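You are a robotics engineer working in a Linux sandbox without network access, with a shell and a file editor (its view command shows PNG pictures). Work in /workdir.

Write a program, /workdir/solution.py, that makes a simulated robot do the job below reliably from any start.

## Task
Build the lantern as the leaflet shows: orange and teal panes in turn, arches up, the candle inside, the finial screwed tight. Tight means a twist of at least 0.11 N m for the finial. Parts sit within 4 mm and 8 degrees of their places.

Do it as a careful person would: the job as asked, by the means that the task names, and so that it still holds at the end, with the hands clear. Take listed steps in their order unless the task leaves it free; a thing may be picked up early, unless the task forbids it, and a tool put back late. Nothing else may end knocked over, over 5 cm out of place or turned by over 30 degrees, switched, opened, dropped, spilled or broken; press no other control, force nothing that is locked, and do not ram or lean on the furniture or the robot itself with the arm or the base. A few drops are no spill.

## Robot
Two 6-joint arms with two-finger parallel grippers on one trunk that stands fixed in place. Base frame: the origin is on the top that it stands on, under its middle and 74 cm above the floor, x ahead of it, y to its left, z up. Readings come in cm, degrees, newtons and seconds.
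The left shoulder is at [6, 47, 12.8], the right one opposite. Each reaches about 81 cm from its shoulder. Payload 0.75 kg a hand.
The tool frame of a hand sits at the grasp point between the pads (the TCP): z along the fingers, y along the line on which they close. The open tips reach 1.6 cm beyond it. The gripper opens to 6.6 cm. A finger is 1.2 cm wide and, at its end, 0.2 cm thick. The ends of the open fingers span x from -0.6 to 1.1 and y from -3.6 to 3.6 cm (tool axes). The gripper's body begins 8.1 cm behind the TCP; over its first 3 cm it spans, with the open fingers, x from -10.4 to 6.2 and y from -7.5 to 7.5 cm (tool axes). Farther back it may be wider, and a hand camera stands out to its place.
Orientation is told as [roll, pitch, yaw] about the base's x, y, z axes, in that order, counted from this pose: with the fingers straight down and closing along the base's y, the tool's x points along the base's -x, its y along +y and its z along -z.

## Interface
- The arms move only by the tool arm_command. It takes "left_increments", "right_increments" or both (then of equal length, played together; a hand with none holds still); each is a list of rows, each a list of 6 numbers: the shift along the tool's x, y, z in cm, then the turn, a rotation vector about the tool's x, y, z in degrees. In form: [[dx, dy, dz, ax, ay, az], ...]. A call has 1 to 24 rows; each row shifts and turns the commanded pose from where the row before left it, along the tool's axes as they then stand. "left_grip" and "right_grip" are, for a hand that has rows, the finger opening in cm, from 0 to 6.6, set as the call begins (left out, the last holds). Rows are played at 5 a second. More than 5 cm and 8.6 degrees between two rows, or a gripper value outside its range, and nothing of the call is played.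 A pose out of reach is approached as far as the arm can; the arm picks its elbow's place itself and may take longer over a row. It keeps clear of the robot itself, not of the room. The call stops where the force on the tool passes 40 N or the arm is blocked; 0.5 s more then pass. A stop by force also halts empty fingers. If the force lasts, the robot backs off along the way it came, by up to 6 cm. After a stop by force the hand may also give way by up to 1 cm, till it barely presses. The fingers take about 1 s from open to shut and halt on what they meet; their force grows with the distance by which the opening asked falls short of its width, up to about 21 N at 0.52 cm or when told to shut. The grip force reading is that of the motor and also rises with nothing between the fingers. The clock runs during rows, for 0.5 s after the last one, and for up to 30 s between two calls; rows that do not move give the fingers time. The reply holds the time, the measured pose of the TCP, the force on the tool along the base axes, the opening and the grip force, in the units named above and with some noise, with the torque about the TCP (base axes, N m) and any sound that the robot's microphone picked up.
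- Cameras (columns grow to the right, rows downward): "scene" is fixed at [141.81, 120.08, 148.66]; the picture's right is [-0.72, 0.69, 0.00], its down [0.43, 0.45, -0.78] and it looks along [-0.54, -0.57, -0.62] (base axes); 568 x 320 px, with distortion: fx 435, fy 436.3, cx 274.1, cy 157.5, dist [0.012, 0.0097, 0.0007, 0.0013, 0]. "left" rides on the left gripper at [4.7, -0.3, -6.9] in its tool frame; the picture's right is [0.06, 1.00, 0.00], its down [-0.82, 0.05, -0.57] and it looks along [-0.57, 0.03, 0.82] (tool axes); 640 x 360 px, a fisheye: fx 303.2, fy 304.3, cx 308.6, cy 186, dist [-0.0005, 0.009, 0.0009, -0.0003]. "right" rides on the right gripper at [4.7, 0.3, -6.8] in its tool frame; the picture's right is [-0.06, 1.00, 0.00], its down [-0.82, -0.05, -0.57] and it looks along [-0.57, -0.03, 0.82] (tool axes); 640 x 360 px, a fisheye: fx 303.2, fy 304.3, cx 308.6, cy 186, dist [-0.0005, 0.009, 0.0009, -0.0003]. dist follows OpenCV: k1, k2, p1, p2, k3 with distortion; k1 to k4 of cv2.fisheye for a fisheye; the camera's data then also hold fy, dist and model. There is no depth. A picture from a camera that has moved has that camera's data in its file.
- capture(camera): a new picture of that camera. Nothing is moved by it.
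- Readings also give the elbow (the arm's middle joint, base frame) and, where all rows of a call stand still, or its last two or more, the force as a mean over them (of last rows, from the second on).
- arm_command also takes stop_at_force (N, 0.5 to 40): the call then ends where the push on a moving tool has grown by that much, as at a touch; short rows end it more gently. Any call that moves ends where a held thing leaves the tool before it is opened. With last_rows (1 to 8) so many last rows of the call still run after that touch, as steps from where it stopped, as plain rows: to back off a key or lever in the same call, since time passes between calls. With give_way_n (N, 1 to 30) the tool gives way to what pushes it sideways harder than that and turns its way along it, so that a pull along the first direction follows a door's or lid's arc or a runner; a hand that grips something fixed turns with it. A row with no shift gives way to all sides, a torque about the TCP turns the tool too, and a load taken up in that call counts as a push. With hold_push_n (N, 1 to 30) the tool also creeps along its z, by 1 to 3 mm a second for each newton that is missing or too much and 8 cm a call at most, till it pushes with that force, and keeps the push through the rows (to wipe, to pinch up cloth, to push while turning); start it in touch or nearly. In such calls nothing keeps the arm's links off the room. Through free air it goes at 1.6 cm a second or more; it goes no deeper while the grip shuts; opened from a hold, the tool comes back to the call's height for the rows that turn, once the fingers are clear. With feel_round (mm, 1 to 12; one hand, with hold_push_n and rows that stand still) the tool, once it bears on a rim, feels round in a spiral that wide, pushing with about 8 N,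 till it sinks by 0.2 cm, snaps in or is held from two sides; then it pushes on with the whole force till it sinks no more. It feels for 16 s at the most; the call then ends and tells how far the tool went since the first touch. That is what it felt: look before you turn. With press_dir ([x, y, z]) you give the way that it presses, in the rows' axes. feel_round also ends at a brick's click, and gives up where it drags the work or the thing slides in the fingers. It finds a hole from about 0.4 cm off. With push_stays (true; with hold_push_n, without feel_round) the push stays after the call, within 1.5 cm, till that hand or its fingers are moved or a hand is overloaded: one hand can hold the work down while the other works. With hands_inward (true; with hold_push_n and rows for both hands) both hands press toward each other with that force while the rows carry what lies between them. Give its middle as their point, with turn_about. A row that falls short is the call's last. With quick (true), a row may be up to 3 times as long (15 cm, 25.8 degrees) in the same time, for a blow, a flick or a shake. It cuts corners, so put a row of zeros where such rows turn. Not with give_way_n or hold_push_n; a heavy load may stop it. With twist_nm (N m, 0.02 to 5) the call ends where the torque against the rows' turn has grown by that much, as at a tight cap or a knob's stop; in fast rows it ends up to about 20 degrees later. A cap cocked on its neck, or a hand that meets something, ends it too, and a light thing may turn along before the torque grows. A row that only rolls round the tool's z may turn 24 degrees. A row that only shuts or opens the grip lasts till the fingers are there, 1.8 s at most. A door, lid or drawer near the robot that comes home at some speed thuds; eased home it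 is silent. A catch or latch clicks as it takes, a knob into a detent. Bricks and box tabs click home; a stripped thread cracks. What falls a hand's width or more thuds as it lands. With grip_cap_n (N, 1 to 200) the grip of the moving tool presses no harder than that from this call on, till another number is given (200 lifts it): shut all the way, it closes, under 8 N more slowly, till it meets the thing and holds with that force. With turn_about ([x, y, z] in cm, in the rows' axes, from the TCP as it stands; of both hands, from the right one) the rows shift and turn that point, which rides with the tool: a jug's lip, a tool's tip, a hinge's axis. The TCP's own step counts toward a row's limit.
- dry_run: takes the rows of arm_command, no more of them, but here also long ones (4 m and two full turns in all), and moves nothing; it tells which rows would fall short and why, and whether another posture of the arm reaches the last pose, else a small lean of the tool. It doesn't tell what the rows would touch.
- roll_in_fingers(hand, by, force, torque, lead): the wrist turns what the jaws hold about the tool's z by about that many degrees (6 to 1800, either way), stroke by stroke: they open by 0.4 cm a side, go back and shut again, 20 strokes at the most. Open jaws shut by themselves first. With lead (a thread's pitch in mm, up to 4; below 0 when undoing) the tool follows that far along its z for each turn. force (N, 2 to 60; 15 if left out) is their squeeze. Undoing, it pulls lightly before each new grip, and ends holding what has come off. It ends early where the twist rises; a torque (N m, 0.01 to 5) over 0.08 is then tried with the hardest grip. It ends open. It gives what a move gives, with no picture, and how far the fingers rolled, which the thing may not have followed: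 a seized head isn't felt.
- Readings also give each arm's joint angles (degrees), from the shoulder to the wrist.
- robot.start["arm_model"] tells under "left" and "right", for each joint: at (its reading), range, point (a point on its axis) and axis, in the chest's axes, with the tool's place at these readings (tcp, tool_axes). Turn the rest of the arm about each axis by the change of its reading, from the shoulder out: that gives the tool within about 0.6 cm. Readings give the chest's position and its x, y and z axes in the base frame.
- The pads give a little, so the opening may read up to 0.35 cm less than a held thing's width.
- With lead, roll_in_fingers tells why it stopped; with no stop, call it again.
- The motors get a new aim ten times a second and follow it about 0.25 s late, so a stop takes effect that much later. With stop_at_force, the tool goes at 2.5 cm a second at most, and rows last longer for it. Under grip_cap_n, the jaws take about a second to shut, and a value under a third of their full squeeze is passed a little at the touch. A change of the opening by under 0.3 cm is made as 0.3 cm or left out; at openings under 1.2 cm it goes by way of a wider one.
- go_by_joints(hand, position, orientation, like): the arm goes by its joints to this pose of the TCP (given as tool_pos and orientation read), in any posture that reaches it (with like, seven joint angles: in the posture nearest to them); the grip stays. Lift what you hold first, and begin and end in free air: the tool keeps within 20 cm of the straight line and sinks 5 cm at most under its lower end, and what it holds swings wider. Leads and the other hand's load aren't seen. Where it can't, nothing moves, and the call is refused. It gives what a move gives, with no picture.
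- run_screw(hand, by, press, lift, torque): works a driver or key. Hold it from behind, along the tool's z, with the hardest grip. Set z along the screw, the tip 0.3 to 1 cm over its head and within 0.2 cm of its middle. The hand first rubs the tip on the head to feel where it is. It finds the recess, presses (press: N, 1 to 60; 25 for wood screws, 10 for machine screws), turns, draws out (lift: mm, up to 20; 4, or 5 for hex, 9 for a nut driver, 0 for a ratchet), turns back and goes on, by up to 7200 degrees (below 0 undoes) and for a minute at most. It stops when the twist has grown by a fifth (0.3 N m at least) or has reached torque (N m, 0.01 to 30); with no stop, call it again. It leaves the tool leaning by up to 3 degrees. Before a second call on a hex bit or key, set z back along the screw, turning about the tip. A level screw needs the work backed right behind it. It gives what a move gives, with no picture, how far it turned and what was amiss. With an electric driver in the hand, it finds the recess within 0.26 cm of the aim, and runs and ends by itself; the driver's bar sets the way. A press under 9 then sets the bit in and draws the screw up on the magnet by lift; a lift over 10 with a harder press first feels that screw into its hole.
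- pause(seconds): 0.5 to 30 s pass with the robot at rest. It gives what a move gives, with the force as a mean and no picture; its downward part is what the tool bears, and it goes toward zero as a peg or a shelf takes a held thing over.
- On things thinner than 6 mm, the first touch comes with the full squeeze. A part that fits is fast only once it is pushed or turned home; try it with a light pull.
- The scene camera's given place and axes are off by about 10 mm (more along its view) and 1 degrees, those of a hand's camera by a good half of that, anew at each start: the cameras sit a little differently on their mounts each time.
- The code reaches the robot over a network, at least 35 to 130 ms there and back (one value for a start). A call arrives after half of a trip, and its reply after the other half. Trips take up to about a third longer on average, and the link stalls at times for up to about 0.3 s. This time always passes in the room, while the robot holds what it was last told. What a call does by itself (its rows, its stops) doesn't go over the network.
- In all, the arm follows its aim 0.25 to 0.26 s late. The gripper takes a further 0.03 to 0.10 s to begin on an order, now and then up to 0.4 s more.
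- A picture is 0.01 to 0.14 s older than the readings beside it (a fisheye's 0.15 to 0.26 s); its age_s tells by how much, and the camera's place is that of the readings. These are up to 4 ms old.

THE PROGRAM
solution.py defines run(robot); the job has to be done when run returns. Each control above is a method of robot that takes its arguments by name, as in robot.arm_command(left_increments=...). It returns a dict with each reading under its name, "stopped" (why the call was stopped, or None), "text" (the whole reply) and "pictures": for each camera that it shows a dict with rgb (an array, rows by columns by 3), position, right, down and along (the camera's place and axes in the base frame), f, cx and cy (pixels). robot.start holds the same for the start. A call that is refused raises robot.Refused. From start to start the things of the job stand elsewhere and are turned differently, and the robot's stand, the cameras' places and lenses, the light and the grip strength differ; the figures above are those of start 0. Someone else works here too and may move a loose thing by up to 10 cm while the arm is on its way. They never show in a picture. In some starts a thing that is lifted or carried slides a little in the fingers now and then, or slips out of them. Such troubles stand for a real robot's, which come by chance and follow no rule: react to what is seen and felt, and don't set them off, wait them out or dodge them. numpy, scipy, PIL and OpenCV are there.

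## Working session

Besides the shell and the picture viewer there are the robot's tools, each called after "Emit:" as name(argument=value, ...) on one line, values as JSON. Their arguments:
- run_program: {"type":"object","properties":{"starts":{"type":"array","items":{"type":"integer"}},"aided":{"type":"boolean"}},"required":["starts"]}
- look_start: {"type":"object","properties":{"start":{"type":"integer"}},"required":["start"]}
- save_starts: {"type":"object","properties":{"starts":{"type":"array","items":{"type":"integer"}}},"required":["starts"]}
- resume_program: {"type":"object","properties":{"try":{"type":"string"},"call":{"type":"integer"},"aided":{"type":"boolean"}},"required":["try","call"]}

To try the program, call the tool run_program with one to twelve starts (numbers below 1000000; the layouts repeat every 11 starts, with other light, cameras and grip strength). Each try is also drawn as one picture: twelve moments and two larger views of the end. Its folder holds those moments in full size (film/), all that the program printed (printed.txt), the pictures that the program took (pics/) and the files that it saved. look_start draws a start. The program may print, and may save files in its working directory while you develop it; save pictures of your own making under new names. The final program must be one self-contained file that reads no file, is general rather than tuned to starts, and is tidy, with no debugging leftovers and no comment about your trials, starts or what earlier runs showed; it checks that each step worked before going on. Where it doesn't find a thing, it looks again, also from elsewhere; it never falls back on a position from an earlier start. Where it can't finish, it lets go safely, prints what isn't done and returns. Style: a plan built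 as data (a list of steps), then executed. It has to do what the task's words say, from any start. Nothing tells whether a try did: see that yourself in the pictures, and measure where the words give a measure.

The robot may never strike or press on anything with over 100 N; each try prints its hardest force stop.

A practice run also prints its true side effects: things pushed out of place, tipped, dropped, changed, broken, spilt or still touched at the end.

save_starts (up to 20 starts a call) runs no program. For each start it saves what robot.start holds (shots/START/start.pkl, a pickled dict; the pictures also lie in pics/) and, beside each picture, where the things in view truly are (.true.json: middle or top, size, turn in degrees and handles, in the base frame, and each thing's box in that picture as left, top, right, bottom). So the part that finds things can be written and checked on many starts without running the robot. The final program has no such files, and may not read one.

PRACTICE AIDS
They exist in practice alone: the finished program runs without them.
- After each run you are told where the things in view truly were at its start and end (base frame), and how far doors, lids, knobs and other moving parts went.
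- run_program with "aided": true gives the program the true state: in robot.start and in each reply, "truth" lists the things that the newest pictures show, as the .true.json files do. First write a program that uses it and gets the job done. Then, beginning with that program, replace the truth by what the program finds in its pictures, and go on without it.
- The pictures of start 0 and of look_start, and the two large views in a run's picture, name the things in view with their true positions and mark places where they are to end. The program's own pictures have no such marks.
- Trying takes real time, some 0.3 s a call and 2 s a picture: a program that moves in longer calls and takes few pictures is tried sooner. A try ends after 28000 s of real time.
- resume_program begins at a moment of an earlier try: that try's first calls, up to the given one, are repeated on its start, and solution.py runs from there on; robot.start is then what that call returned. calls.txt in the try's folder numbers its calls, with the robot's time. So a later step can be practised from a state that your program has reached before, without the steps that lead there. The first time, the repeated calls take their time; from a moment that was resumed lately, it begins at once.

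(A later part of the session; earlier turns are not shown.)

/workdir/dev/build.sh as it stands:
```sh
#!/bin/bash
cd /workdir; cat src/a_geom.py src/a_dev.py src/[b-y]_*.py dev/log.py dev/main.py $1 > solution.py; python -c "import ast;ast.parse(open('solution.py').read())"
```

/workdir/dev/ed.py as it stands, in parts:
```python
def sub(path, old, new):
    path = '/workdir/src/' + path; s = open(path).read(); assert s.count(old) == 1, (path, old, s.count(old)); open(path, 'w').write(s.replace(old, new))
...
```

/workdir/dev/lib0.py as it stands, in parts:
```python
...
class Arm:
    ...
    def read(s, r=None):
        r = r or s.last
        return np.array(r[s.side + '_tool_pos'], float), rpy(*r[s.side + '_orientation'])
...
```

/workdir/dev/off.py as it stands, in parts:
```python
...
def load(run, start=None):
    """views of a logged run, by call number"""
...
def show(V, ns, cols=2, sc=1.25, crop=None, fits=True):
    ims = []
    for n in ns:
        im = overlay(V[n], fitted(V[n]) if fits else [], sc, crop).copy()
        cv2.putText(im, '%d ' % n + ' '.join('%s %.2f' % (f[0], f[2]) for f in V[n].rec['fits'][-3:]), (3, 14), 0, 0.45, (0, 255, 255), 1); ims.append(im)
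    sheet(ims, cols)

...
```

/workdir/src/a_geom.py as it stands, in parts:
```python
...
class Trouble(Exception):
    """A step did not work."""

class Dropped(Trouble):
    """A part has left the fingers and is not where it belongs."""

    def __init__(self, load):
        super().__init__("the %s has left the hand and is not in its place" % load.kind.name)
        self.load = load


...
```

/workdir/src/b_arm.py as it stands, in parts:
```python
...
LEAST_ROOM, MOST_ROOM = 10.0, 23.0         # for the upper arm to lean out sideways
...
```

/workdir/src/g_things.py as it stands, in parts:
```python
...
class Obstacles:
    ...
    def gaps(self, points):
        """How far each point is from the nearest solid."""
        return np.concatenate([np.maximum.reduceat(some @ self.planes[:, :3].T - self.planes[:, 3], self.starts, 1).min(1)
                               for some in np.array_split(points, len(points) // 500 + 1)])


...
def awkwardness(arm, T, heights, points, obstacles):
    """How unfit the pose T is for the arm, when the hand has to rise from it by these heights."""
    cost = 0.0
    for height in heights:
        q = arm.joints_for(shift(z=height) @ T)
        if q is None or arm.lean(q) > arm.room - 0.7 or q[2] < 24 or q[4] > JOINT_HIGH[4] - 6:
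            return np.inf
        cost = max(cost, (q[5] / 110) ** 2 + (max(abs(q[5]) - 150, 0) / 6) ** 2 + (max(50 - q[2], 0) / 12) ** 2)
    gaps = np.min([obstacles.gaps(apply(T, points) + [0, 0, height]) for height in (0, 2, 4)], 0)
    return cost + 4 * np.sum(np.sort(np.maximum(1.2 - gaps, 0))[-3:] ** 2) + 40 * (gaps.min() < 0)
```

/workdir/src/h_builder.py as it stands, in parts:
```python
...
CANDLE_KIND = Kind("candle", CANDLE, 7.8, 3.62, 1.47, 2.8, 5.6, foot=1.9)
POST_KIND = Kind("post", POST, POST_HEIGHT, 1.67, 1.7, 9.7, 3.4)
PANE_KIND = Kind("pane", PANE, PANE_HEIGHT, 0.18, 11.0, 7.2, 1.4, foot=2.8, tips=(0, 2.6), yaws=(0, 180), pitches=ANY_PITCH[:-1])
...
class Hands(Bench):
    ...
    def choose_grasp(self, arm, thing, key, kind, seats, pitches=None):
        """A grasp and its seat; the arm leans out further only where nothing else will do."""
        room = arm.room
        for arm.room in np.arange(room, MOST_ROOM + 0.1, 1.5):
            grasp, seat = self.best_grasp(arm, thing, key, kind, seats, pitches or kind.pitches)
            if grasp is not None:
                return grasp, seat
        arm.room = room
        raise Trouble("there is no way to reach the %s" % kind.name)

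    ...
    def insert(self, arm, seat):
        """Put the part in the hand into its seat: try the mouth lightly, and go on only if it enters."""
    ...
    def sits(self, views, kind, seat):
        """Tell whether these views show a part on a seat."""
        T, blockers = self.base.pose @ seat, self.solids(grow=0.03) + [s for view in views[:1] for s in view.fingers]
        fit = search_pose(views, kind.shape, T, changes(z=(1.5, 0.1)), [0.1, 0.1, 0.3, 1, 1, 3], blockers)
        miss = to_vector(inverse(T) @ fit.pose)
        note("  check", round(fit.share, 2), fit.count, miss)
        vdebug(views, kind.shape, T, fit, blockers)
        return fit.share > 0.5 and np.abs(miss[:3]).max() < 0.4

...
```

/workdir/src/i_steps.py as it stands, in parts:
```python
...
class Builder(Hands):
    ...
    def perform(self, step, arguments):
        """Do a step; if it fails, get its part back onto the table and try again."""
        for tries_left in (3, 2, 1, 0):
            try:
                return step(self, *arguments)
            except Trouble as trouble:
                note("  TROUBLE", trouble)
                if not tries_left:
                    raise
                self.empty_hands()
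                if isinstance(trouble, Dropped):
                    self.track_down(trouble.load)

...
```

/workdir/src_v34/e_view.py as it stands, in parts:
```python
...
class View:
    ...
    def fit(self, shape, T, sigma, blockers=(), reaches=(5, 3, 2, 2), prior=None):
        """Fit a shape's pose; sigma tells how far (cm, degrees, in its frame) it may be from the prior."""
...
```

```bash
cd /workdir && grep -n 'STOPPED\|TROUBLE' runs/038_start235/notes.txt | tail -12 | cut -c1-220; sed -n '/^219/,/^240/p;/^329/,/^337/p' runs/038_start235/notes.txt | cut -c1-150; python - <<'E'
exec(open('/workdir/dev/off.py').read())
L,V=load(38,235)
for n,name,kw,r in L['calls']:
    if (330<=n<=336 or n>664) and name=='arm_command':
        s='left' if 'left_increments' in kw else 'right'
        print(n,s,len(kw[s+'_increments']),r['left_tool_pos'],r['left_orientation'],r['left_gripper_width'],'|',r['right_tool_pos'],r['right_orientation'],r[s+'_wrist_force'],(r['stopped'] or '')[:110])
print([n for n in V.ns if 215<n<240])
show(V,[n for n in V.ns if 219<n<232][:2]+[388,389],cols=2,sc=1,fits=False)
E
```

```text
92:180  TROUBLE the post has left the hand and is not in its place
118:272  TROUBLE the lantern or the post is not to be seen
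133:335  STOPPED stopped in row 24 (left hand): the held thing left the tool; the commanded pose is now the measured one
143:356  TROUBLE the post has left the hand and is not in its place
197:454  TROUBLE the post has left the hand and is not in its place
265:562  TROUBLE the post has left the hand and is not in its place
305:670  STOPPED stopped in row 20 (right hand): the force on the tool passed its limit at 57 N (the readings are from after the stop); the commanded pose is now the measured one
306:670  TROUBLE the right arm was stopped on its way
308:672  STOPPED stopped in row 6 (right hand): the force on the tool passed its limit at 49 N (the readings are from after the stop); the commanded pose is now the measured one
309:672  TROUBLE the right arm was stopped on its way
311:674  STOPPED stopped in row 6 (right hand): the force on the tool passed its limit at 46 N (the readings are from after the stop); the commanded pose is now the measured one
312:674  TROUBLE the right arm was stopped on its way
219  width 1.68 [ 0.29 -0.34 -0.26  0.66  0.27 -0.68]
221  watch 2.69 [  9. -15.  12.] 56
224  sight base 0.0 0 [-0.    0.    0.12 -0.17 -0.21 -0.  ]
236  find base [(0.83, [18.0, -1.2])]
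236  locate base 0.83 [18.08 -1.07]
239  watch 2.69 [  9. -15.  12.] 58
242  sight base 0.0 0 [0. 0. 0. 0. 0. 0.]
254  find base [(0.82, [18.0, -1.2])]
254  locate base 0.82 [18.02 -1.17]
257  watch 2.69 [  9. -15.  12.] 58
260  sight base 0.0 0 [0. 0. 0. 0. 0. 0.]
272  find base [(0.83, [18.0, -1.2])]
272  locate base 0.83 [17.97 -1.2 ]
272  TROUBLE the lantern or the post is not to be seen
284  grasp 25.3 -40 330
287  sight fallen part 0.79 108 [-0.08 -0.31 -0.03 -0.02  0.13  0.7 ]
287  part 0.8 109 [-0.02  0.01  0.    0.17  0.33 -1.93]
293  width 1.63 [ 0.48 -0.35 -0.31  0.54  0.14 -0.27]
295  watch 2.69 [  9. -15.  12.] 58
298  sight base 0.03 1 [-1.22 -1.84 -0.6   0.    0.01 -3.45]
310  find base [(0.82, [18.0, -1.2])]
310  locate base 0.82 [17.98 -1.17]
313  watch 2.69 [  9. -15.  12.] 59
316  sight base 0.0 0 [0. 0. 0. 0. 0. 0.]
328  find base [(0.82, [18.0, -1.2])]
328  locate base 0.82 [18.   -1.14]
331  watch 2.69 [  9. -15.  12.] 59
334  sight base 0.0 0 [0. 0. 0. 0. 0. 0.]
335  STOPPED stopped in row 24 (left hand): the held thing left the tool; the commanded pose is now the measured one
339  sight base 0.89 16 [-0.23  0.56  0.61 -0.03 -0.01  2.7 ]
347  anchor 0.98 56 [-0.12 -0.08 -0.09 -0.02  0.07 -0.44]
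347  anchor 0.85 448 [-0.06 -0.08 -0.09 -0.39  0.04  0.2 ]
347  anchor 0.86 151 [-0.21 -0.18 -0.36 -0.16  0.28  0.18]
347  check 0.15 45 [-0.    0.03 -0.7  -0.44 -0.19  1.09]
356  anchor 0.79 97 [ 0.12 -0.06 -0.06 -0.03 -0.18 -0.54]
356  anchor 0.8 326 [ 0.06  0.06 -0.15  0.5   0.43  0.17]
356  anchor 0.92 193 [ 0.   -0.11 -0.16 -0.02  0.11 -0.15]
356  check 0.6 28 [-0.01  0.04  0.53 -0.31  0.18  0.51]
356  TROUBLE the post has left the hand and is not in its place
368  find fallen part [(0.82, [34.8, 40.6]), (0.61, [38.0, 39.8]), (0.6, [32.4, 41.0]), (0.71, [34.8, 40.6]), (0.49, [38.0, 39.8]), (0.72, [32.4, 41.0
368  locate fallen part 0.82 [34.99 40.19]
368  grasp 25.3 -40 0
369  grasp 41.5 -50 0
370  grasp 48.8 50 180
374  sight fallen part 0.91 93 [ 0.26  0.17 -0.18 -0.    0.2  -0.18]
374  part 0.89 91 [-0.01  0.    0.    0.01  0.09 -0.05]
382  width 1.7 [-0.14  0.36 -0.05 -0.34 -0.25 -0.16]
384  watch 2.62 [  9. -15.  12.] 69
388  sight base 0.82 98 [ 0.03 -0.13  0.05  0.39  0.53 -0.62]
389  anchor 0.74 303 [-0.08  0.45  0.18  0.19 -0.43  0.75]
389  held 0.52 161 [-0.16 -0.01  0.16 -0.23 -1.01  3.78] near 0.41
389  hover [-0.17  0.56  2.45  1.46  0.75  4.76]
394  settled [0.06 0.31 1.74 0.11 0.22 0.24]
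395  sink 1.1 [ 0.16 -0.26  1.78 -0.32 -0.78  0.17] 
396  sink 1.1 [ 0.23 -0.35  1.77 -0.57 -1.06 -0.05] 
398  sight base 0.8 90 [ 0.02  0.06  0.19 -0.2  -0.05  1.33]
399  anchor 0.73 301 [-0.1   0.39  0.07  0.36 -0.19 -0.7 ]
399  held 0.45 142 [0.14 0.03 0.29 0.33 1.04 1.8 ] near 0.45
399  hover [-0.19 -0.36  2.8  -0.79 -0.46  1.07]
403  settled [ 0.01 -0.05  2.16 -0.19  0.02 -0.13]
404  sink 1.1 [ 0.23  0.25  1.62  0.29 -0.68  0.03] 
405  sink 1.1 [ 0.38  0.19  1.19  0.42 -0.9   0.02] 
406  sight base 0.78 91 [-0.06  0.04 -0.27  0.31 -0.04 -1.48]
407  anchor 0.71 290 [-0.02  0.37  0.33  0.09 -0.29  0.83]
407  held 0.5 151 [-0.06 -0.   -0.35 -0.01 -3.39 -0.36] near 0.25
407  left [-0.02  0.45  1.12  0.56  2.24  1.14]
408  sink 0.0 [ 0.16  0.42  0.15  0.68 -0.42  0.11] 
409  sight base 0.74 73 [-0.04 -0.05  0.03 -0.27  0.25  0.34]
410  anchor 0.72 285 [-0.    0.4   0.33  0.33 -0.42  0.31]
410  held 0.48 141 [ 0.06 -0.    0.1  -0.41 -1.04 -0.95] near 0.46
410  left [-0.06  0.51  0.2   1.54  0.68 -1.19]
414  sight base 0.88 134 [ 0.04  0.02  0.1  -0.03  0.47  0.5 ]
415  anchor 0.69 273 [-0.07  0.37  0.26  0.35 -0.78 -0.16]
415  check 0.58 194 [-0.03 -0.11  0.06 -0.16  0.24 -0.12]
== state 417 post 1 t=824
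417-- post 2
418  grasp 0.7 -5 270
421  sight post block 0.82 209 [ 0.03 -0.04  0.05 -0.    0.26 -0.2 ]
421  part 0.73 112 [-0.01  0.03 -0.01  0.19  0.04 -0.76]
424  width 1.66 [ 0.05  0.03  0.06 -0.07  0.07  0.07]
427  watch 1.41 [ 31. -18.  13.] 27
436  sight base 0.85 105 [ 0.02 -0.24 -0.26 -0.42 -1.27  0.13]
437  anchor 0.8 426 [-0.35  0.4  -0.08 -0.02 -0.06 -0.01]
437  check 0.24 43 [-0.01 -0.01  1.2  -1.07  0.18 -1.57]
445  anchor 0.94 74 [-0.13  0.1  -0.09 -0.    0.07 -0.61]
445  anchor 0.81 552 [-0.08  0.23  0.16 -0.17  0.11 -0.01]
445  anchor 0.82 283 [-0.08  0.42  0.23  0.54 -0.06  0.06]
445  check 0.14 22 [ 0.04 -0.01 -0.1   0.19  0.71 -0.37]
454  anchor 0.86 96 [ 0.11  0.33 -0.01  0.01 -0.17 -0.59]
454  anchor 0.74 413 [ 0.06  0.4  -0.02  0.54  0.28 -0.19]
454  anchor 0.94 143 [ 0.04  0.25 -0.    0.05  0.04 -0.19]
454  check 0.21 30 [ 0.02  0.02 -0.12 -0.08  0.    0.55]
454  TROUBLE the post has left the hand and is not in its place
466  grasp 0.6 -5 270
469  sight post block 0.83 200 [ 0.02 -0.05 -0.1  -0.1   0.2   0.32]
469  part 0.76 117 [ 0.05  0.05  0.    0.25 -0.23 -0.21]
472  width 1.66 [-0.04  0.04  0.1  -0.16 -0.2   0.08]
475  watch 1.57 [ 33. -16.  13.] 29
478  sight base 0.94 248 [-0.01  0.18  0.35  0.59  0.6  -0.37]
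479  anchor 0.8 397 [-0.35  0.23 -0.38 -0.22 -0.52  0.07]
479  held 0.76 214 [ 0.    0.03 -0.16  0.26 -1.3  -0.12] near 0.59
479  hover [ 0.19 -0.28  1.62 -0.7  -1.03  0.55]
480  settled [-0.02  0.04  2.16  0.04 -0.12 -0.  ]
481  sink 1.1 [-0.01 -0.06  1.07  0.04 -0.11  0.02] 
482  sight base 0.91 258 [ 0.01 -0.03 -0.01  0.   -0.01  0.01]
483  anchor 0.82 409 [-0.36  0.27 -0.34 -0.19 -0.54  0.11]
483  held 0.78 204 [ 0.03  0.01 -0.05  0.01  0.32  0.45] near 0.78
483  left [-0.01  0.    1.03  0.37 -0.11  0.47]
484  sink 0.0 [ 0.02  0.03 -0.08  0.28 -0.01  0.26] 
485  sight base 0.91 243 [-0.02  0.02 -0.    0.03  0.08 -0.02]
486  anchor 0.82 402 [-0.34  0.28 -0.33 -0.16 -0.64  0.17]
486  held 0.83 209 [-0.03 -0.01  0.04 -0.   -0.15 -0.38] near 0.83
486  left [ 0.04  0.02 -0.04  0.1  -0.08 -0.1 ]
490  sight base 0.91 245 [ 0.03 -0.04 -0.02 -0.11 -0.15  0.16]
491  anchor 0.83 410 [-0.34  0.31 -0.25 -0.15 -0.55 -0.05]
491  check 0.72 232 [ 0.04  0.   -0.02 -0.15 -0.42 -0.4 ]
== state 492 post 2 t=962
492-- post 3
494  grasp 0.6 5 315
497  sight post block 0.81 402 [-0.12  0.12  0.04  0.19 -0.16 -0.23]
497  part 0.73 113 [ 0.01  0.02 -0.02  0.11  0.01  0.89]
500  width 1.68 [ 0.08 -0.    0.11 -0.24  0.32 -0.  ]
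502  watch 1.68 [ 12. -14.  12.] 32
505  sight base 0.79 333 [-0.05  0.1  -0.06  0.16 -0.37 -0.16]
506  anchor 0.78 503 [-0.12  0.2   0.12 -0.37  0.14  0.19]
506  held 0.77 186 [ 0.07  0.   -0.02 -0.19 -0.52 -1.13] near 0.77
506  hover [ 0.03 -0.15  2.23  0.35  0.66 -1.01]
511  settled [-0.02  0.02  1.79  0.33  0.16  0.15]
512  sink 1.1 [-0.01  0.05  1.2   0.22 -0.27 -0.1 ] 
513  sight base 0.77 305 [-0.02 -0.01  0.02  0.01 -0.02  0.07]
514  anchor 0.78 497 [-0.1   0.27  0.17 -0.21  0.15  0.11]
514  held 0.79 184 [-0.01 -0.    0.03  0.09  0.01 -0.09] near 0.79
514  left [ 0.01  0.07  1.2   0.28 -0.31 -0.25]
515  sink 0.0 [-0.03  0.03  0.11  0.17 -0.16 -0.08] 
516  sight base 0.77 289 [-0.   -0.02 -0.13 -0.24  0.25 -0.22]
517  anchor 0.76 483 [-0.11  0.3   0.32 -0.04 -0.01  0.33]
517  held 0.71 159 [ 0.05  0.01 -0.07  0.07  0.07 -0.34] near 0.71
517  left [ 0.01  0.07  0.2   0.51 -0.41 -0.2 ]
521  sight base 0.83 411 [ 0.01  0.05  0.08  0.17 -0.15  0.1 ]
522  anchor 0.77 483 [-0.12  0.25  0.29 -0.19  0.1   0.24]
522  check 0.76 234 [-0.    0.02 -0.03 -0.32  0.02 -0.3 ]
== state 523 post 3 t=1004
523-- post 4
524  grasp 0.1 0 300
527  sight post block 0.86 403 [ 0.08 -0.04  0.   -0.02 -0.02  0.13]
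527  part 0.78 109 [-0.05  0.02 -0.01  0.11  0.25  0.54]
532  width 1.68 [-0.01 -0.03  0.01  0.13  0.04 -0.04]
535  watch 1.46 [33. -7. 13.] 33
535  INJECT [30. 12.  1.] 6.867064124096336
544  sight base 0.8 527 [-0.07  0.04 -0.12 -0.42 -0.01  0.27]
545  anchor 0.7 585 [ 0.1  -0.04  0.15  0.03 -0.31 -0.18]
545  check 0.31 81 [ 0.02  0.04 -1.4  -0.4   0.61 -0.09]
553  anchor 0.93 94 [-0.04 -0.11 -0.11 -0.06 -0.04 -0.74]
553  anchor 0.82 793 [ 0.09  0.03  0.08  0.16 -0.33  0.38]
553  anchor 0.82 351 [ 0.1   0.13  0.24  0.12 -0.19  0.36]
553  check 0.31 53 [ 0.   -0.04  0.21 -1.08  0.4  -1.26]
562  anchor 0.8 86 [ 0.23  0.06 -0.07  0.02 -0.06 -0.04]
562  anchor 0.73 634 [ 0.23  0.06 -0.01  0.14 -0.22  0.05]
562  anchor 0.85 357 [ 0.19 -0.09 -0.04 -0.05 -0.51 -0.4 ]
562  check 0.16 16 [-0.03 -0.05 -0.5  -0.   -0.   -0.22]
562  TROUBLE the post has left the hand and is not in its place
574  find fallen part [(0.03, [3.2, 32.2]), (0.13, [10.8, 16.6]), (0.08, [1.6, 19.0]), (0.08, [3.2, 32.2]), (0.06, [10.8, 16.6]), (0.08, [1.6, 19.0])]
574  locate fallen part 0.13 None
574  find fallen part [(0.05, [3.2, 32.2]), (0.08, [10.8, 16.6]), (0.04, [2.4, 17.4]), (0.05, [3.2, 32.2]), (0.04, [10.8, 16.6]), (0.05, [2.4, 17.4])]
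574  locate fallen part 0.08 None
574  find fallen part [(0.02, [3.2, 32.2]), (0.1, [1.6, 19.0]), (0.09, [10.8, 16.6]), (0.04, [3.2, 32.2]), (0.12, [1.6, 19.0]), (0.07, [10.8, 16.6])]
574  locate fallen part 0.12 None
574  find fallen part [(0.03, [3.2, 32.2]), (0.16, [10.8, 16.6]), (0.05, [1.6, 19.0]), (0.03, [3.2, 32.2]), (0.2, [10.8, 16.6]), (0.04, [1.6, 19.0])]
574  locate fallen part 0.2 None
586  find fallen part [(0.34, [28.8, -15.6]), (0.31, [39.6, -15.2]), (0.29, [39.6, -12.4]), (0.3, [-8.0, -40.4]), (0.16, [37.2, -12.4]), (0.34, [28.8,
586  locate fallen part 0.37 None
586  find fallen part [(0.28, [28.8, -15.6]), (0.27, [39.6, -14.8]), (0.31, [39.6, -12.4]), (0.29, [-8.0, -40.4]), (0.14, [37.2, -12.4]), (0.33, [28.8
586  locate fallen part 0.35 None
586  find fallen part [(0.28, [28.8, -15.6]), (0.27, [39.6, -15.2]), (0.27, [39.6, -12.4]), (0.28, [-8.0, -40.4]), (0.23, [26.4, -13.6]), (0.27, [28.8
586  locate fallen part 0.35 None
586  find fallen part [(0.33, [28.8, -15.6]), (0.33, [39.6, -15.2]), (0.26, [39.6, -12.4]), (0.3, [-8.0, -40.4]), (0.39, [26.4, -13.6]), (0.26, [28.8,
586  locate fallen part 0.4 None
599  find fallen part [(0.1, [10.4, 16.6]), (0.12, [10.4, 16.6])]
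599  locate fallen part 0.12 None
599  find fallen part [(0.09, [10.4, 16.6]), (0.03, [3.2, 32.6]), (0.11, [10.4, 16.6]), (0.1, [3.2, 32.6])]
599  locate fallen part 0.11 None
599  find fallen part [(0.12, [10.8, 16.6]), (0.18, [10.8, 16.6])]
599  locate fallen part 0.18 None
599  find fallen part [(0.16, [10.4, 16.6]), (0.22, [10.4, 16.6])]
599  locate fallen part 0.22 None
612  find fallen part [(0.63, [-8.0, -29.2]), (0.26, [39.6, -15.2]), (0.29, [28.8, -15.6]), (0.52, [-5.6, -29.2]), (0.5, [1.6, -7.2]), (0.55, [-8.0, -
612  locate fallen part 0.63 [ -7.61 -28.35]
612  grasp 34.3 -40 0
616  sight fallen part 0.3 50 [-0.05 -0.19  0.81  0.01  0.08  4.02]
627  find fallen part [(0.38, [28.8, -15.6]), (0.31, [39.6, -14.8]), (0.3, [39.6, -12.4]), (0.37, [-8.0, -40.4]), (0.1, [-1.2, -10.0]), (0.37, [28.8, 
627  locate fallen part 0.38 [ -7.61 -28.35]
639  find fallen part [(0.07, [3.2, 32.2]), (0.14, [10.8, 16.6]), (0.12, [1.6, 19.0]), (0.02, [3.2, 32.2]), (0.11, [10.8, 16.6]), (0.11, [1.6, 19.0])]
639  locate fallen part 0.14 [ -7.61 -28.35]
652  find fallen part [(0.61, [-8.0, -29.2]), (0.33, [28.4, -15.2]), (0.24, [39.6, -15.2]), (0.1, [1.6, -7.2]), (0.35, [39.6, -12.0]), (0.61, [-8.0, -
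652  locate fallen part 0.61 [ -7.15 -28.46]
652  grasp 34.3 -40 0
656  sight fallen part 0.39 60 [-0.13  1.67  0.35 -0.   -0.29  6.01]
667  find fallen part [(0.34, [28.8, -15.6]), (0.28, [39.6, -15.2]), (0.33, [39.6, -12.4]), (0.34, [-8.0, -40.4]), (0.1, [-1.2, -10.0]), (0.34, [28.8,
667  locate fallen part 0.58 [ -1.44 -11.02]
667  grasp 127.5 -40 0
670  STOPPED stopped in row 20 (right hand): the force on the tool passed its limit at 57 N (the readings are from after the stop); the commanded pose
670  TROUBLE the right arm was stopped on its way
670  grasp 127.5 -40 0
672  STOPPED stopped in row 6 (right hand): the force on the tool passed its limit at 49 N (the readings are from after the stop); the commanded pose 
672  TROUBLE the right arm was stopped on its way
672  grasp 127.5 -40 0
674  STOPPED stopped in row 6 (right hand): the force on the tool passed its limit at 46 N (the readings are from after the stop); the commanded pose 
674  TROUBLE the right arm was stopped on its way
674Traceback (most recent call last):
  File "solution.py", line 1829, in go_on
    try: b.perform(step, args)
         ~~~~~~~~~^^^^^^^^^^^^
  File "solution.py", line 1714, in perform
    return step(self, *arguments)
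  File "solution.py", line 1571, in add_post
    self.add(self.block, key, POST_KIND, ("post", socket), [SOCKETS[socket] @ turn(2, 120 * k) for k in range(3)])
    ~~~~~~~~^^^^^^^^^^^^^^^^^^^^^^^^^^^^^^^^^^^^^^^^^^^^^^^^^^^^^^^^^^^^^^^^^^^^^^^^^^^^^^^^^^^^^^^^^^^^^^^^^^^^^^
  File "solution.py", line 1455, in add
    arm, release = self.fetch(thing, key, kind, [seat @ shift(z=kind.drop) for seat in seats])
                   ~~~~~~~~~~^^^^^^^^^^^^^^^^^^^^^^^^^^^^^^^^^^^^^^^^^^^^^^^^^^^^^^^^^^^^^^^^^
  File "solution.py", line 1266, in fetch
    self.go(arm, above @ thing.pose_of(key) @ grasp, still=1, grip=kind.opening)
    ~~~~~~~^^^^^^^^^^^^^^^^^^^^^^^^^^^^^^^^^^^^^^^^^^^^^^^^^^^^^^^^^^^^^^^^^^^^^
  File "solution.py", line 1090, in go
    arm.travel(T, self.clearance(arm), **options)
    ~~~~~~~~~~^^^^^^^^^^^^^^^^^^^^^^^^^^^^^^^^^^^
  File "solution.py", line 316, in travel
    raise Trouble("the %s arm was stopped on its way" % self.side)
<run_path>.Trouble: the right arm was stopped on its way

676Traceback (most recent call last):
  File "solution.py", line 1820, in run
    try: main(robot)
         ~~~~^^^^^^^
  File "solution.py", line 1824, in main
    b = Builder(robot); go_on(b, 0)
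                        ~~~~~^^^^^^
  File "solution.py", line 1829, in go_on
    try: b.perform(step, args)
         ~~~~~~~~~^^^^^^^^^^^^
  File "solution.py", line 1714, in perform
    return step(self, *arguments)
  File "solution.py", line 1571, in add_post
    self.add(self.block, key, POST_KIND, ("post", socket), [SOCKETS[socket] @ turn(2, 120 * k) for k in range(3)])
    ~~~~~~~~^^^^^^^^^^^^^^^^^^^^^^^^^^^^^^^^^^^^^^^^^^^^^^^^^^^^^^^^^^^^^^^^^^^^^^^^^^^^^^^^^^^^^^^^^^^^^^^^^^^^^^
  File "solution.py", line 1455, in add
    arm, release = self.fetch(thing, key, kind, [seat @ shift(z=kind.drop) for seat in seats])
                   ~~~~~~~~~~^^^^^^^^^^^^^^^^^^^^^^^^^^^^^^^^^^^^^^^^^^^^^^^^^^^^^^^^^^^^^^^^^
  File "solution.py", line 1266, in fetch
    self.go(arm, above @ thing.pose_of(key) @ grasp, still=1, grip=kind.opening)
    ~~~~~~~^^^^^^^^^^^^^^^^^^^^^^^^^^^^^^^^^^^^^^^^^^^^^^^^^^^^^^^^^^^^^^^^^^^^^
  File "solution.py", line 1090, in go
    arm.travel(T, self.clearance(arm), **options)
    ~~~~~~~~~~^^^^^^^^^^^^^^^^^^^^^^^^^^^^^^^^^^^
  File "solution.py", line 316, in travel
    raise Trouble("the %s arm was stopped on its way" % self.side)
<run_path>.Trouble: the right arm was stopped on its way

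330 right 24 [27.24, 30.2, 27.72] [0.9, -1.5, 10.0] 1.56 | [11.12, -13.16, 18.11] [-15.3, -31.5, 62.1] [-1.4, 10.0, 0.9] 
331 right 11 [27.24, 30.21, 27.73] [0.9, -1.5, 10.0] 1.56 | [9.12, -15.28, 13.52] [-1.0, -36.2, 43.6] [-2.0, -0.1, 4.5] 
332 left 24 [20.82, -5.68, 17.87] [1.4, -39.5, -83.1] 1.56 | [9.17, -15.32, 13.41] [-1.3, -36.2, 43.7] [-0.2, -2.1, 4.9] 
333 left 3 [20.84, -5.75, 13.84] [1.2, -39.5, -82.9] 1.56 | [9.17, -15.32, 13.39] [-1.3, -36.2, 43.8] [1.3, -1.9, 3.7] 
335 left 24 [28.03, 28.43, 27.53] [-0.9, -2.6, 5.5] 0.0 | [9.18, -15.38, 13.33] [-1.5, -36.1, 43.8] [-0.9, 0.7, -0.2] stopped in row 24 (left hand): the held thing left the tool; the commanded pose is now the measured one
336 left 1 [28.03, 28.43, 27.53] [-0.9, -2.6, 5.5] 0.0 | [9.18, -15.37, 13.33] [-1.5, -36.1, 43.8] [0.0, 0.5, -0.3] 
666 right 9 [27.44, 30.24, 27.63] [0.8, -1.3, 10.1] 3.41 | [29.41, -6.43, 28.25] [1.5, 15.4, 177.5] [-5.9, -13.1, -8.5] 
669 right 24 [27.44, 30.24, 27.64] [0.8, -1.3, 10.1] 3.41 | [11.68, -7.76, 20.68] [22.6, 14.5, 77.9] [5.8, 13.2, 2.3] 
670 right 22 [27.44, 30.24, 27.64] [0.8, -1.3, 10.1] 3.41 | [2.67, -10.28, 15.1] [-1.7, 48.2, 7.4] [-2.9, -5.9, -0.5] stopped in row 20 (right hand): the force on the tool passed its limit at 57 N (the readings are from after th
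672 right 8 [27.44, 30.24, 27.64] [0.8, -1.3, 10.1] 3.41 | [2.55, -10.21, 15.06] [-1.4, 47.9, 7.8] [-1.0, 0.3, 1.6] stopped in row 6 (right hand): the force on the tool passed its limit at 49 N (the readings are from after the
674 right 8 [27.43, 30.24, 27.64] [0.8, -1.3, 10.1] 3.41 | [2.53, -10.4, 15.11] [-2.5, 48.3, 7.0] [-1.5, -1.2, 2.3] stopped in row 6 (right hand): the force on the tool passed its limit at 46 N (the readings are from after the
675 left 2 [27.58, 30.09, 27.43] [1.3, -1.5, 10.1] 3.41 | [2.53, -10.41, 15.12] [-2.5, 48.3, 7.0] [-5.9, 4.8, -5.2] 
676 right 15 [27.63, 30.05, 27.49] [1.2, -1.6, 10.1] 3.41 | [27.15, -30.73, 27.58] [-2.5, 0.6, -12.0] [5.2, 5.9, 4.4] 
[224, 228, 230, 232, 234, 236]
```

View /workdir/tmp/m.png

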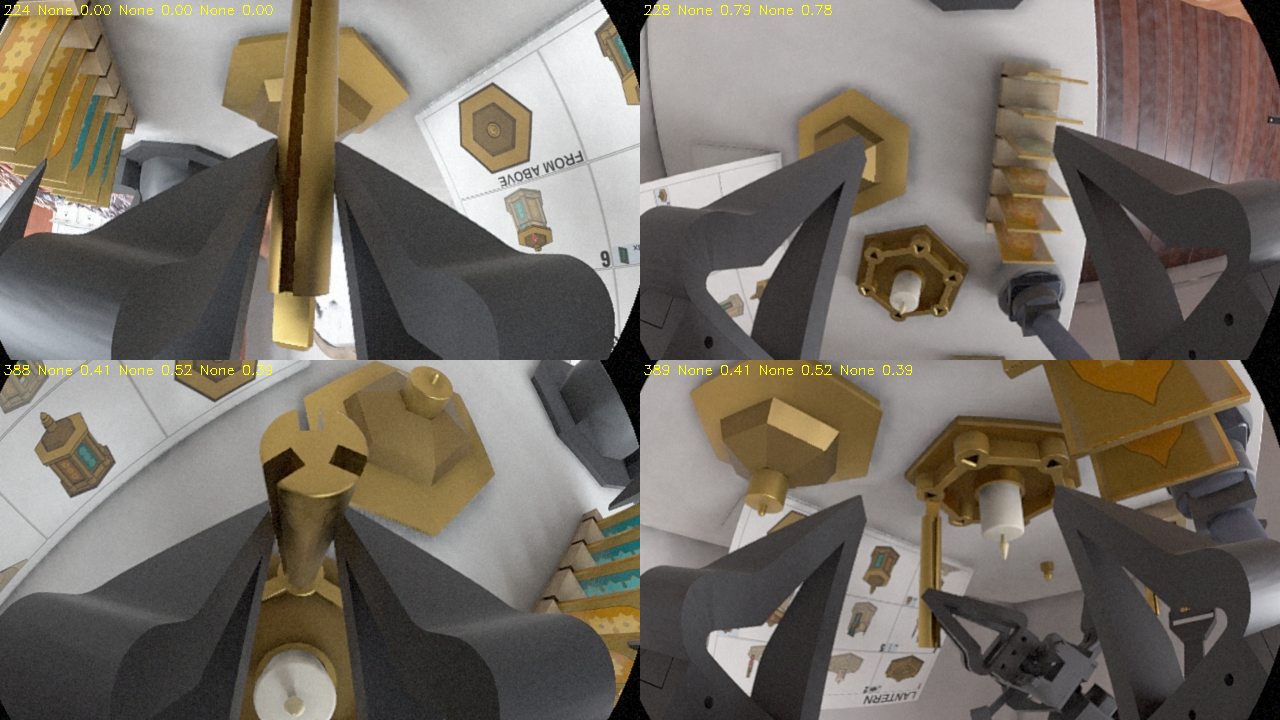

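```bash
cd /workdir
python - <<'E'
import sys; sys.path.insert(0,'/workdir/dev')
from ed import sub, between
sub('g_things.py','''    return cost + 4 * np.sum(np.sort(np.maximum(1.2 - gaps, 0))[-3:] ** 2) + 40 * (gaps.min() < 0)''',
'''    if gaps.min() < -0.3:
        return np.inf
    return cost + 4 * np.sum(np.sort(np.maximum(1.2 - gaps, 0))[-3:] ** 2) + 40 * (gaps.min() < 0)''')
sub('h_builder.py','''        """A grasp and its seat; the arm leans out further only where nothing else will do."""
        room = arm.room
        for arm.room in np.arange(room, MOST_ROOM + 0.1, 1.5):''','''        """A grasp and its seat; the arm leans out further only for a pane that cannot be had otherwise."""
        room = arm.room
        for arm.room in np.arange(room, (MOST_ROOM if thing is self.rack else room) + 0.1, 1.5):''')
sub('a_geom.py','''class Dropped(Trouble):''','''class Blocked(Trouble):
    """An arm has met something on its way."""


class Dropped(Trouble):''')
sub('b_arm.py','raise Trouble("the %s arm was stopped on its way"','raise Blocked("the %s arm was stopped on its way"')
sub('i_steps.py','if not tries_left:','if not tries_left or isinstance(trouble, Blocked):')
sub('h_builder.py','return fit.share > 0.5 and np.abs','return fit.share > 0.5 and fit.count > 35 and np.abs')
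E
python dev/sim.py "range(11)" | sed 's/<[0-9.]*>//g' | cut -c1-260; sed -i 's/1.67, 1.7, 9.7, 3.4/1.67, 1.7, 8.8, 3.2/' src/h_builder.py;  python dev/sim.py "range(11)" | sed 's/<[0-9.]*>//g; s/ o:.*lean/ lean/; s/survey.*c:/c:/' | cut -c1-260
```

```text
0 survey lean 9.5 room[10, 13.5] base[17.2  0.7 -0. ] c:0/p0 p:2/p5 p:0/p-5 p:1/p5 p:0/p0 p:0/p0 p:0/p0 o:4/p-5!l0.1 o:7/p-10 o:3/p0!l0.0 t:3/p0 t:7/p10!l0.0 t:0/p0 r*:0/p5 f*:0/p0 lean [10.2 13.8] arms 4 14s
1 survey lean 9.5 room[10, 13.5] base[16.8  1.8 -0. ] c:0/p0!l0.0 p:3/p-10 p:1/p-5!l-0.0 p:0/p5 p:0/p0 p:0/p0 p:0/p0 o:3/p0!l0.1 o:3/p0!l0.0 o:4/p-5!l0.0 t:3/p0 t:7/p-5!l0.0 t:0/p0!l0.1 r*:0/p0 f*:1/p0 lean [ 9.7 13.8] arms 3 18s
2 survey lean 9.5 room[23.0, 13.5] base[17.4  1.  14.9] c:0/p0 p:2/p5 p:0/p-5 p:1/p5 p:0/p0 p:0/p0 p:0/p0 o:7/p-10!l0.1 o:6/p-10 o:3/p0!l0.0 t:3/p0 t:7/p-10!l0.0 t:0/p0 r*:0/p0 f*:1/p0 lean [17.4 13.8] arms 3 21s
3 survey lean 9.5 room[13.5, 23.0] base[17.1 -1.5 -0. ] c:0/p0 p:3/p-10!l-0.4 p:0/p-5 p:1/p5 p:0/p5 p:4/p15!l-0.2 p:4/p15 o:4/p-5!l0.1 o:8/p10!l0.0 o:3/p0 t:3/p0!l0.0 t:4/p-5!l0.0 t:1/p0!l0.1 r*:0/p0 f*:1/p0 lean [13.2 18.1] arms 4 19s
4 survey lean 9.5 room[13.5, 23.0] base[16.9 -1.6  0. ] c:0/p0 p:2/p-5!l0.1 p:0/p-5!l-0.1 p:0/p5 p:1/p5!h0.2 p:4/p15 p:6/p20 o:7/p-10!h0.2!l0.1 o:5/p-5!l-0.0 o:3/p0 t:3/p0 t:7/p5 t:1/p0!l0.1 r*:0/p0 f*:1/p0 lean [13.  19.8] arms 3 19s
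5 survey lean 9.5 room[13.5, 23.0] base[17.2 -1.5 11.9] c:0/p0 p:2/p-5!l0.1 p:1/p-5 p:2/p10 p:2/p10 p:7/p20 p:10/p25!l0.1 o:4/p0!l0.1 o:5/p-5!l-0.0 o:3/p0 t:3/p0 t:7/p-10!l0.0 t:0/p0!l0.1 r*:0/p0 f*:1/p0 lean [13.8 20. ] arms 3 21s
6 survey lean 9.5 room[10, 13.5] base[17.1 -0.6 23.9] c:1/p5 p:2/p0 p:0/p0 p:1/p5 p:0/p0 p:0/p0 p:0/p5 o:8/p-5!h0.1!l0.1 o:9/p-15!l-0.0 o:3/p0!l0.0 t:3/p0 t:11/p15!l-0.1 t:4/p15!l0.1 r*:1/p5 f*:0/p0!h0.1 lean [ 9.5 13.8] arms 4 21s
7 survey lean 9.5 room[13.5, 10] base[16.8  1.8  0. ] c:2/p5 p:2/p-10 p:1/p-5 p:1/p5 p:0/p0 p:0/p0 p:0/p5 o:3/p0 o:6/p-5!l0.0 o:3/p0!l0.1 t:3/p0!l0.0 t:4/p-5!l0.0 t:0/p0 r*:0/p5 f*:1/p0 lean [13.7  9.5] arms 3 13s
8 survey lean 9.5 room[10, 13.5] base[17.2  1.5 -0. ] c:0/p0 p:3/p-10 p:0/p-5 p:1/p5!l-0.2 p:0/p0!l-0.3 p:0/p0 p:0/p0 o:3/p0 o:5/p-5!l-0.0 o:3/p0!l0.0 t:3/p0 t:7/p-10!l0.0 t:1/p5 r*:2/p10 f*:1/p0 lean [ 9.8 13.8] arms 3 11s
9 survey lean 9.5 room[10, 13.5] base[17.1  1.3  0. ] c:0/p0 p:3/p5 p:2/p-5!l-0.2 p:0/p0 p:2/p10 p:2/p10 p:0/p0 o:14/p-15!h-0.1!l0.1 o:4/p-5 o:3/p0!l0.0 t:3/p0 t:8/p-10!l0.0 t:0/p0 r*:0/p0 f*:1/p0 lean [ 9.8 13.8] arms 4 19s
10 survey lean 9.5 room[10, 13.5] base[ 17.5   1.5 -24. ] c:0/p0 p:2/p-5 p:1/p-5!l-0.0 p:0/p5 p:0/p0 p:0/p0 p:0/p5 o:12/p15!h0.2!l0.1 o:3/p0 o:5/p-5!l0.0 t:3/p0 t:6/p-10 t:0/p0!l0.0 r*:0/p0 f*:1/p0 lean [10.1 13.8] arms 3 19s
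0 c:0/p0 p:2/p5 p:1/p-5 p:1/p5 p:0/p0 p:0/p0 p:0/p0 lean [10.2 13.8] arms 3 18s
1 c:0/p0!l0.0 p:3/p5!l-0.0 p:1/p-5 p:0/p5 p:0/p0 p:0/p0!l0.1 p:0/p0 lean [ 9.7 13.8] arms 3 15s
2 c:0/p0 p:2/p5 p:0/p-5 p:1/p5 p:0/p0 p:0/p0 p:0/p0 lean [21.9 13.8] arms 3 17s
3 c:0/p0 p:2/p5!l-0.1 p:0/p-5 p:1/p5 p:0/p5 p:4/p15!l-0.2 p:4/p15 lean [13.2 18.1] arms 4 18s
4 c:0/p0 p:2/p5!l-0.1 p:1/p-5!l-0.4 p:1/p5 p:1/p5!h0.2 p:4/p15 p:6/p20!l-0.2 lean [13.  19.8] arms 3 13s
5 c:0/p0 p:2/p5!l-0.1 p:1/p-5 p:2/p10 p:2/p10 p:8/p20 p:10/p25!l0.1 lean [13.8 20. ] arms 3 12s
6 c:1/p5 p:1/p0 p:0/p0!h0.0 p:1/p5 p:0/p0 p:0/p0 p:1/p5 lean [ 9.5 13.8] arms 4 11s
7 c:2/p5 p:3/p-5 p:1/p-5 p:1/p5 p:1/p5!h-0.0 p:0/p0 p:1/p5 lean [13.   9.5] arms 3 11s
8 c:0/p0 p:3/p5 p:0/p-5 p:1/p5!h0.2!l-0.3 p:0/p0!l-0.3 p:0/p0 p:0/p0 lean [ 9.8 13.8] arms 3 10s
9 c:0/p0 p:2/p5 p:2/p0 p:0/p0 p:2/p10 p:2/p10 p:0/p0 lean [10.2 13.8] arms 3 10s
10 c:0/p0 p:2/p-5 p:1/p-5 p:0/p5 p:0/p0 p:0/p0 p:0/p5 lean [10.1 13.8] arms 3 11s
```

```bash
cd /workdir && python dev/sim.py "[4,8]" v | grep -v 'pane' | cut -c1-200 | head -30
```

```text
   load post 1 [20.8 -6.9 11.1] [20.7 -7.1  2.5] -0.1
   load post 1 [20.8 -6.9 11.1] [20.7 -7.1  2.5] -0.1
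   load post 1 [20.8 -6.9 11.1] [20.7 -7.1  2.5] -0.1
   load post 2 [14.  -7.4 10.9] [14.4 -7.9  2.4] -0.2
   load post 2 [14.  -7.4 10.9] [14.4 -7.9  2.4] -0.2
   load post 2 [14.  -7.4 10.9] [14.4 -7.9  2.4] -0.2
   load post 2 [14.4 -7.4  9.7] [15.  -8.1  1.3] -0.4
   load post 6 [13.1  3.8 10.9] [13.4  3.3  2.4] -0.2
   load post 6 [13.1  3.8 10.9] [13.4  3.3  2.4] -0.2
4 survey lean 9.5 room[13.5, 23.0] base[16.9 -1.6  0. ] c:0/p0<2.0> p:2/p5!l-0.1<1.8> p:1/p-5!l-0.4<1.7> p:1/p5<1.8> p:1/p5!h0.2<1.5> p:4/p15<1.3> p:6/p20!l-0.2<1.3> o:7/p-10!h0.1!l0.1<2.5> o:5/p-5!l-
   load post 3 [11.6  4.1 10.9] [11.4  4.7  2.3] -0.3
   load post 3 [11.6  4.1 10.9] [11.4  4.7  2.3] -0.3
   load post 3 [11.6  4.1 10.9] [11.4  4.7  2.3] -0.3
   load post 4 [23.2 -1.6 10.9] [23.5 -1.2  2.3] -0.3
   load post 4 [23.2 -1.6 10.9] [23.5 -1.2  2.3] -0.3
8 survey lean 9.5 room[10, 13.5] base[17.2  1.5 -0. ] c:0/p0<1.8> p:3/p5<1.9> p:0/p-5<1.5> p:1/p5!h0.2!l-0.3<1.6> p:0/p0!l-0.3<1.8> p:0/p0<1.6> p:0/p0<1.4> o:3/p0<2.4> o:5/p-5!l-0.0<2.0> o:3/p0!l0.0<2
```

```bash
cd /workdir && sed -i 's/^ASLANT = .*/ASLANT = (40, 50)/' src/h_builder.py && dev/build.sh
```

```text
(no output)
```

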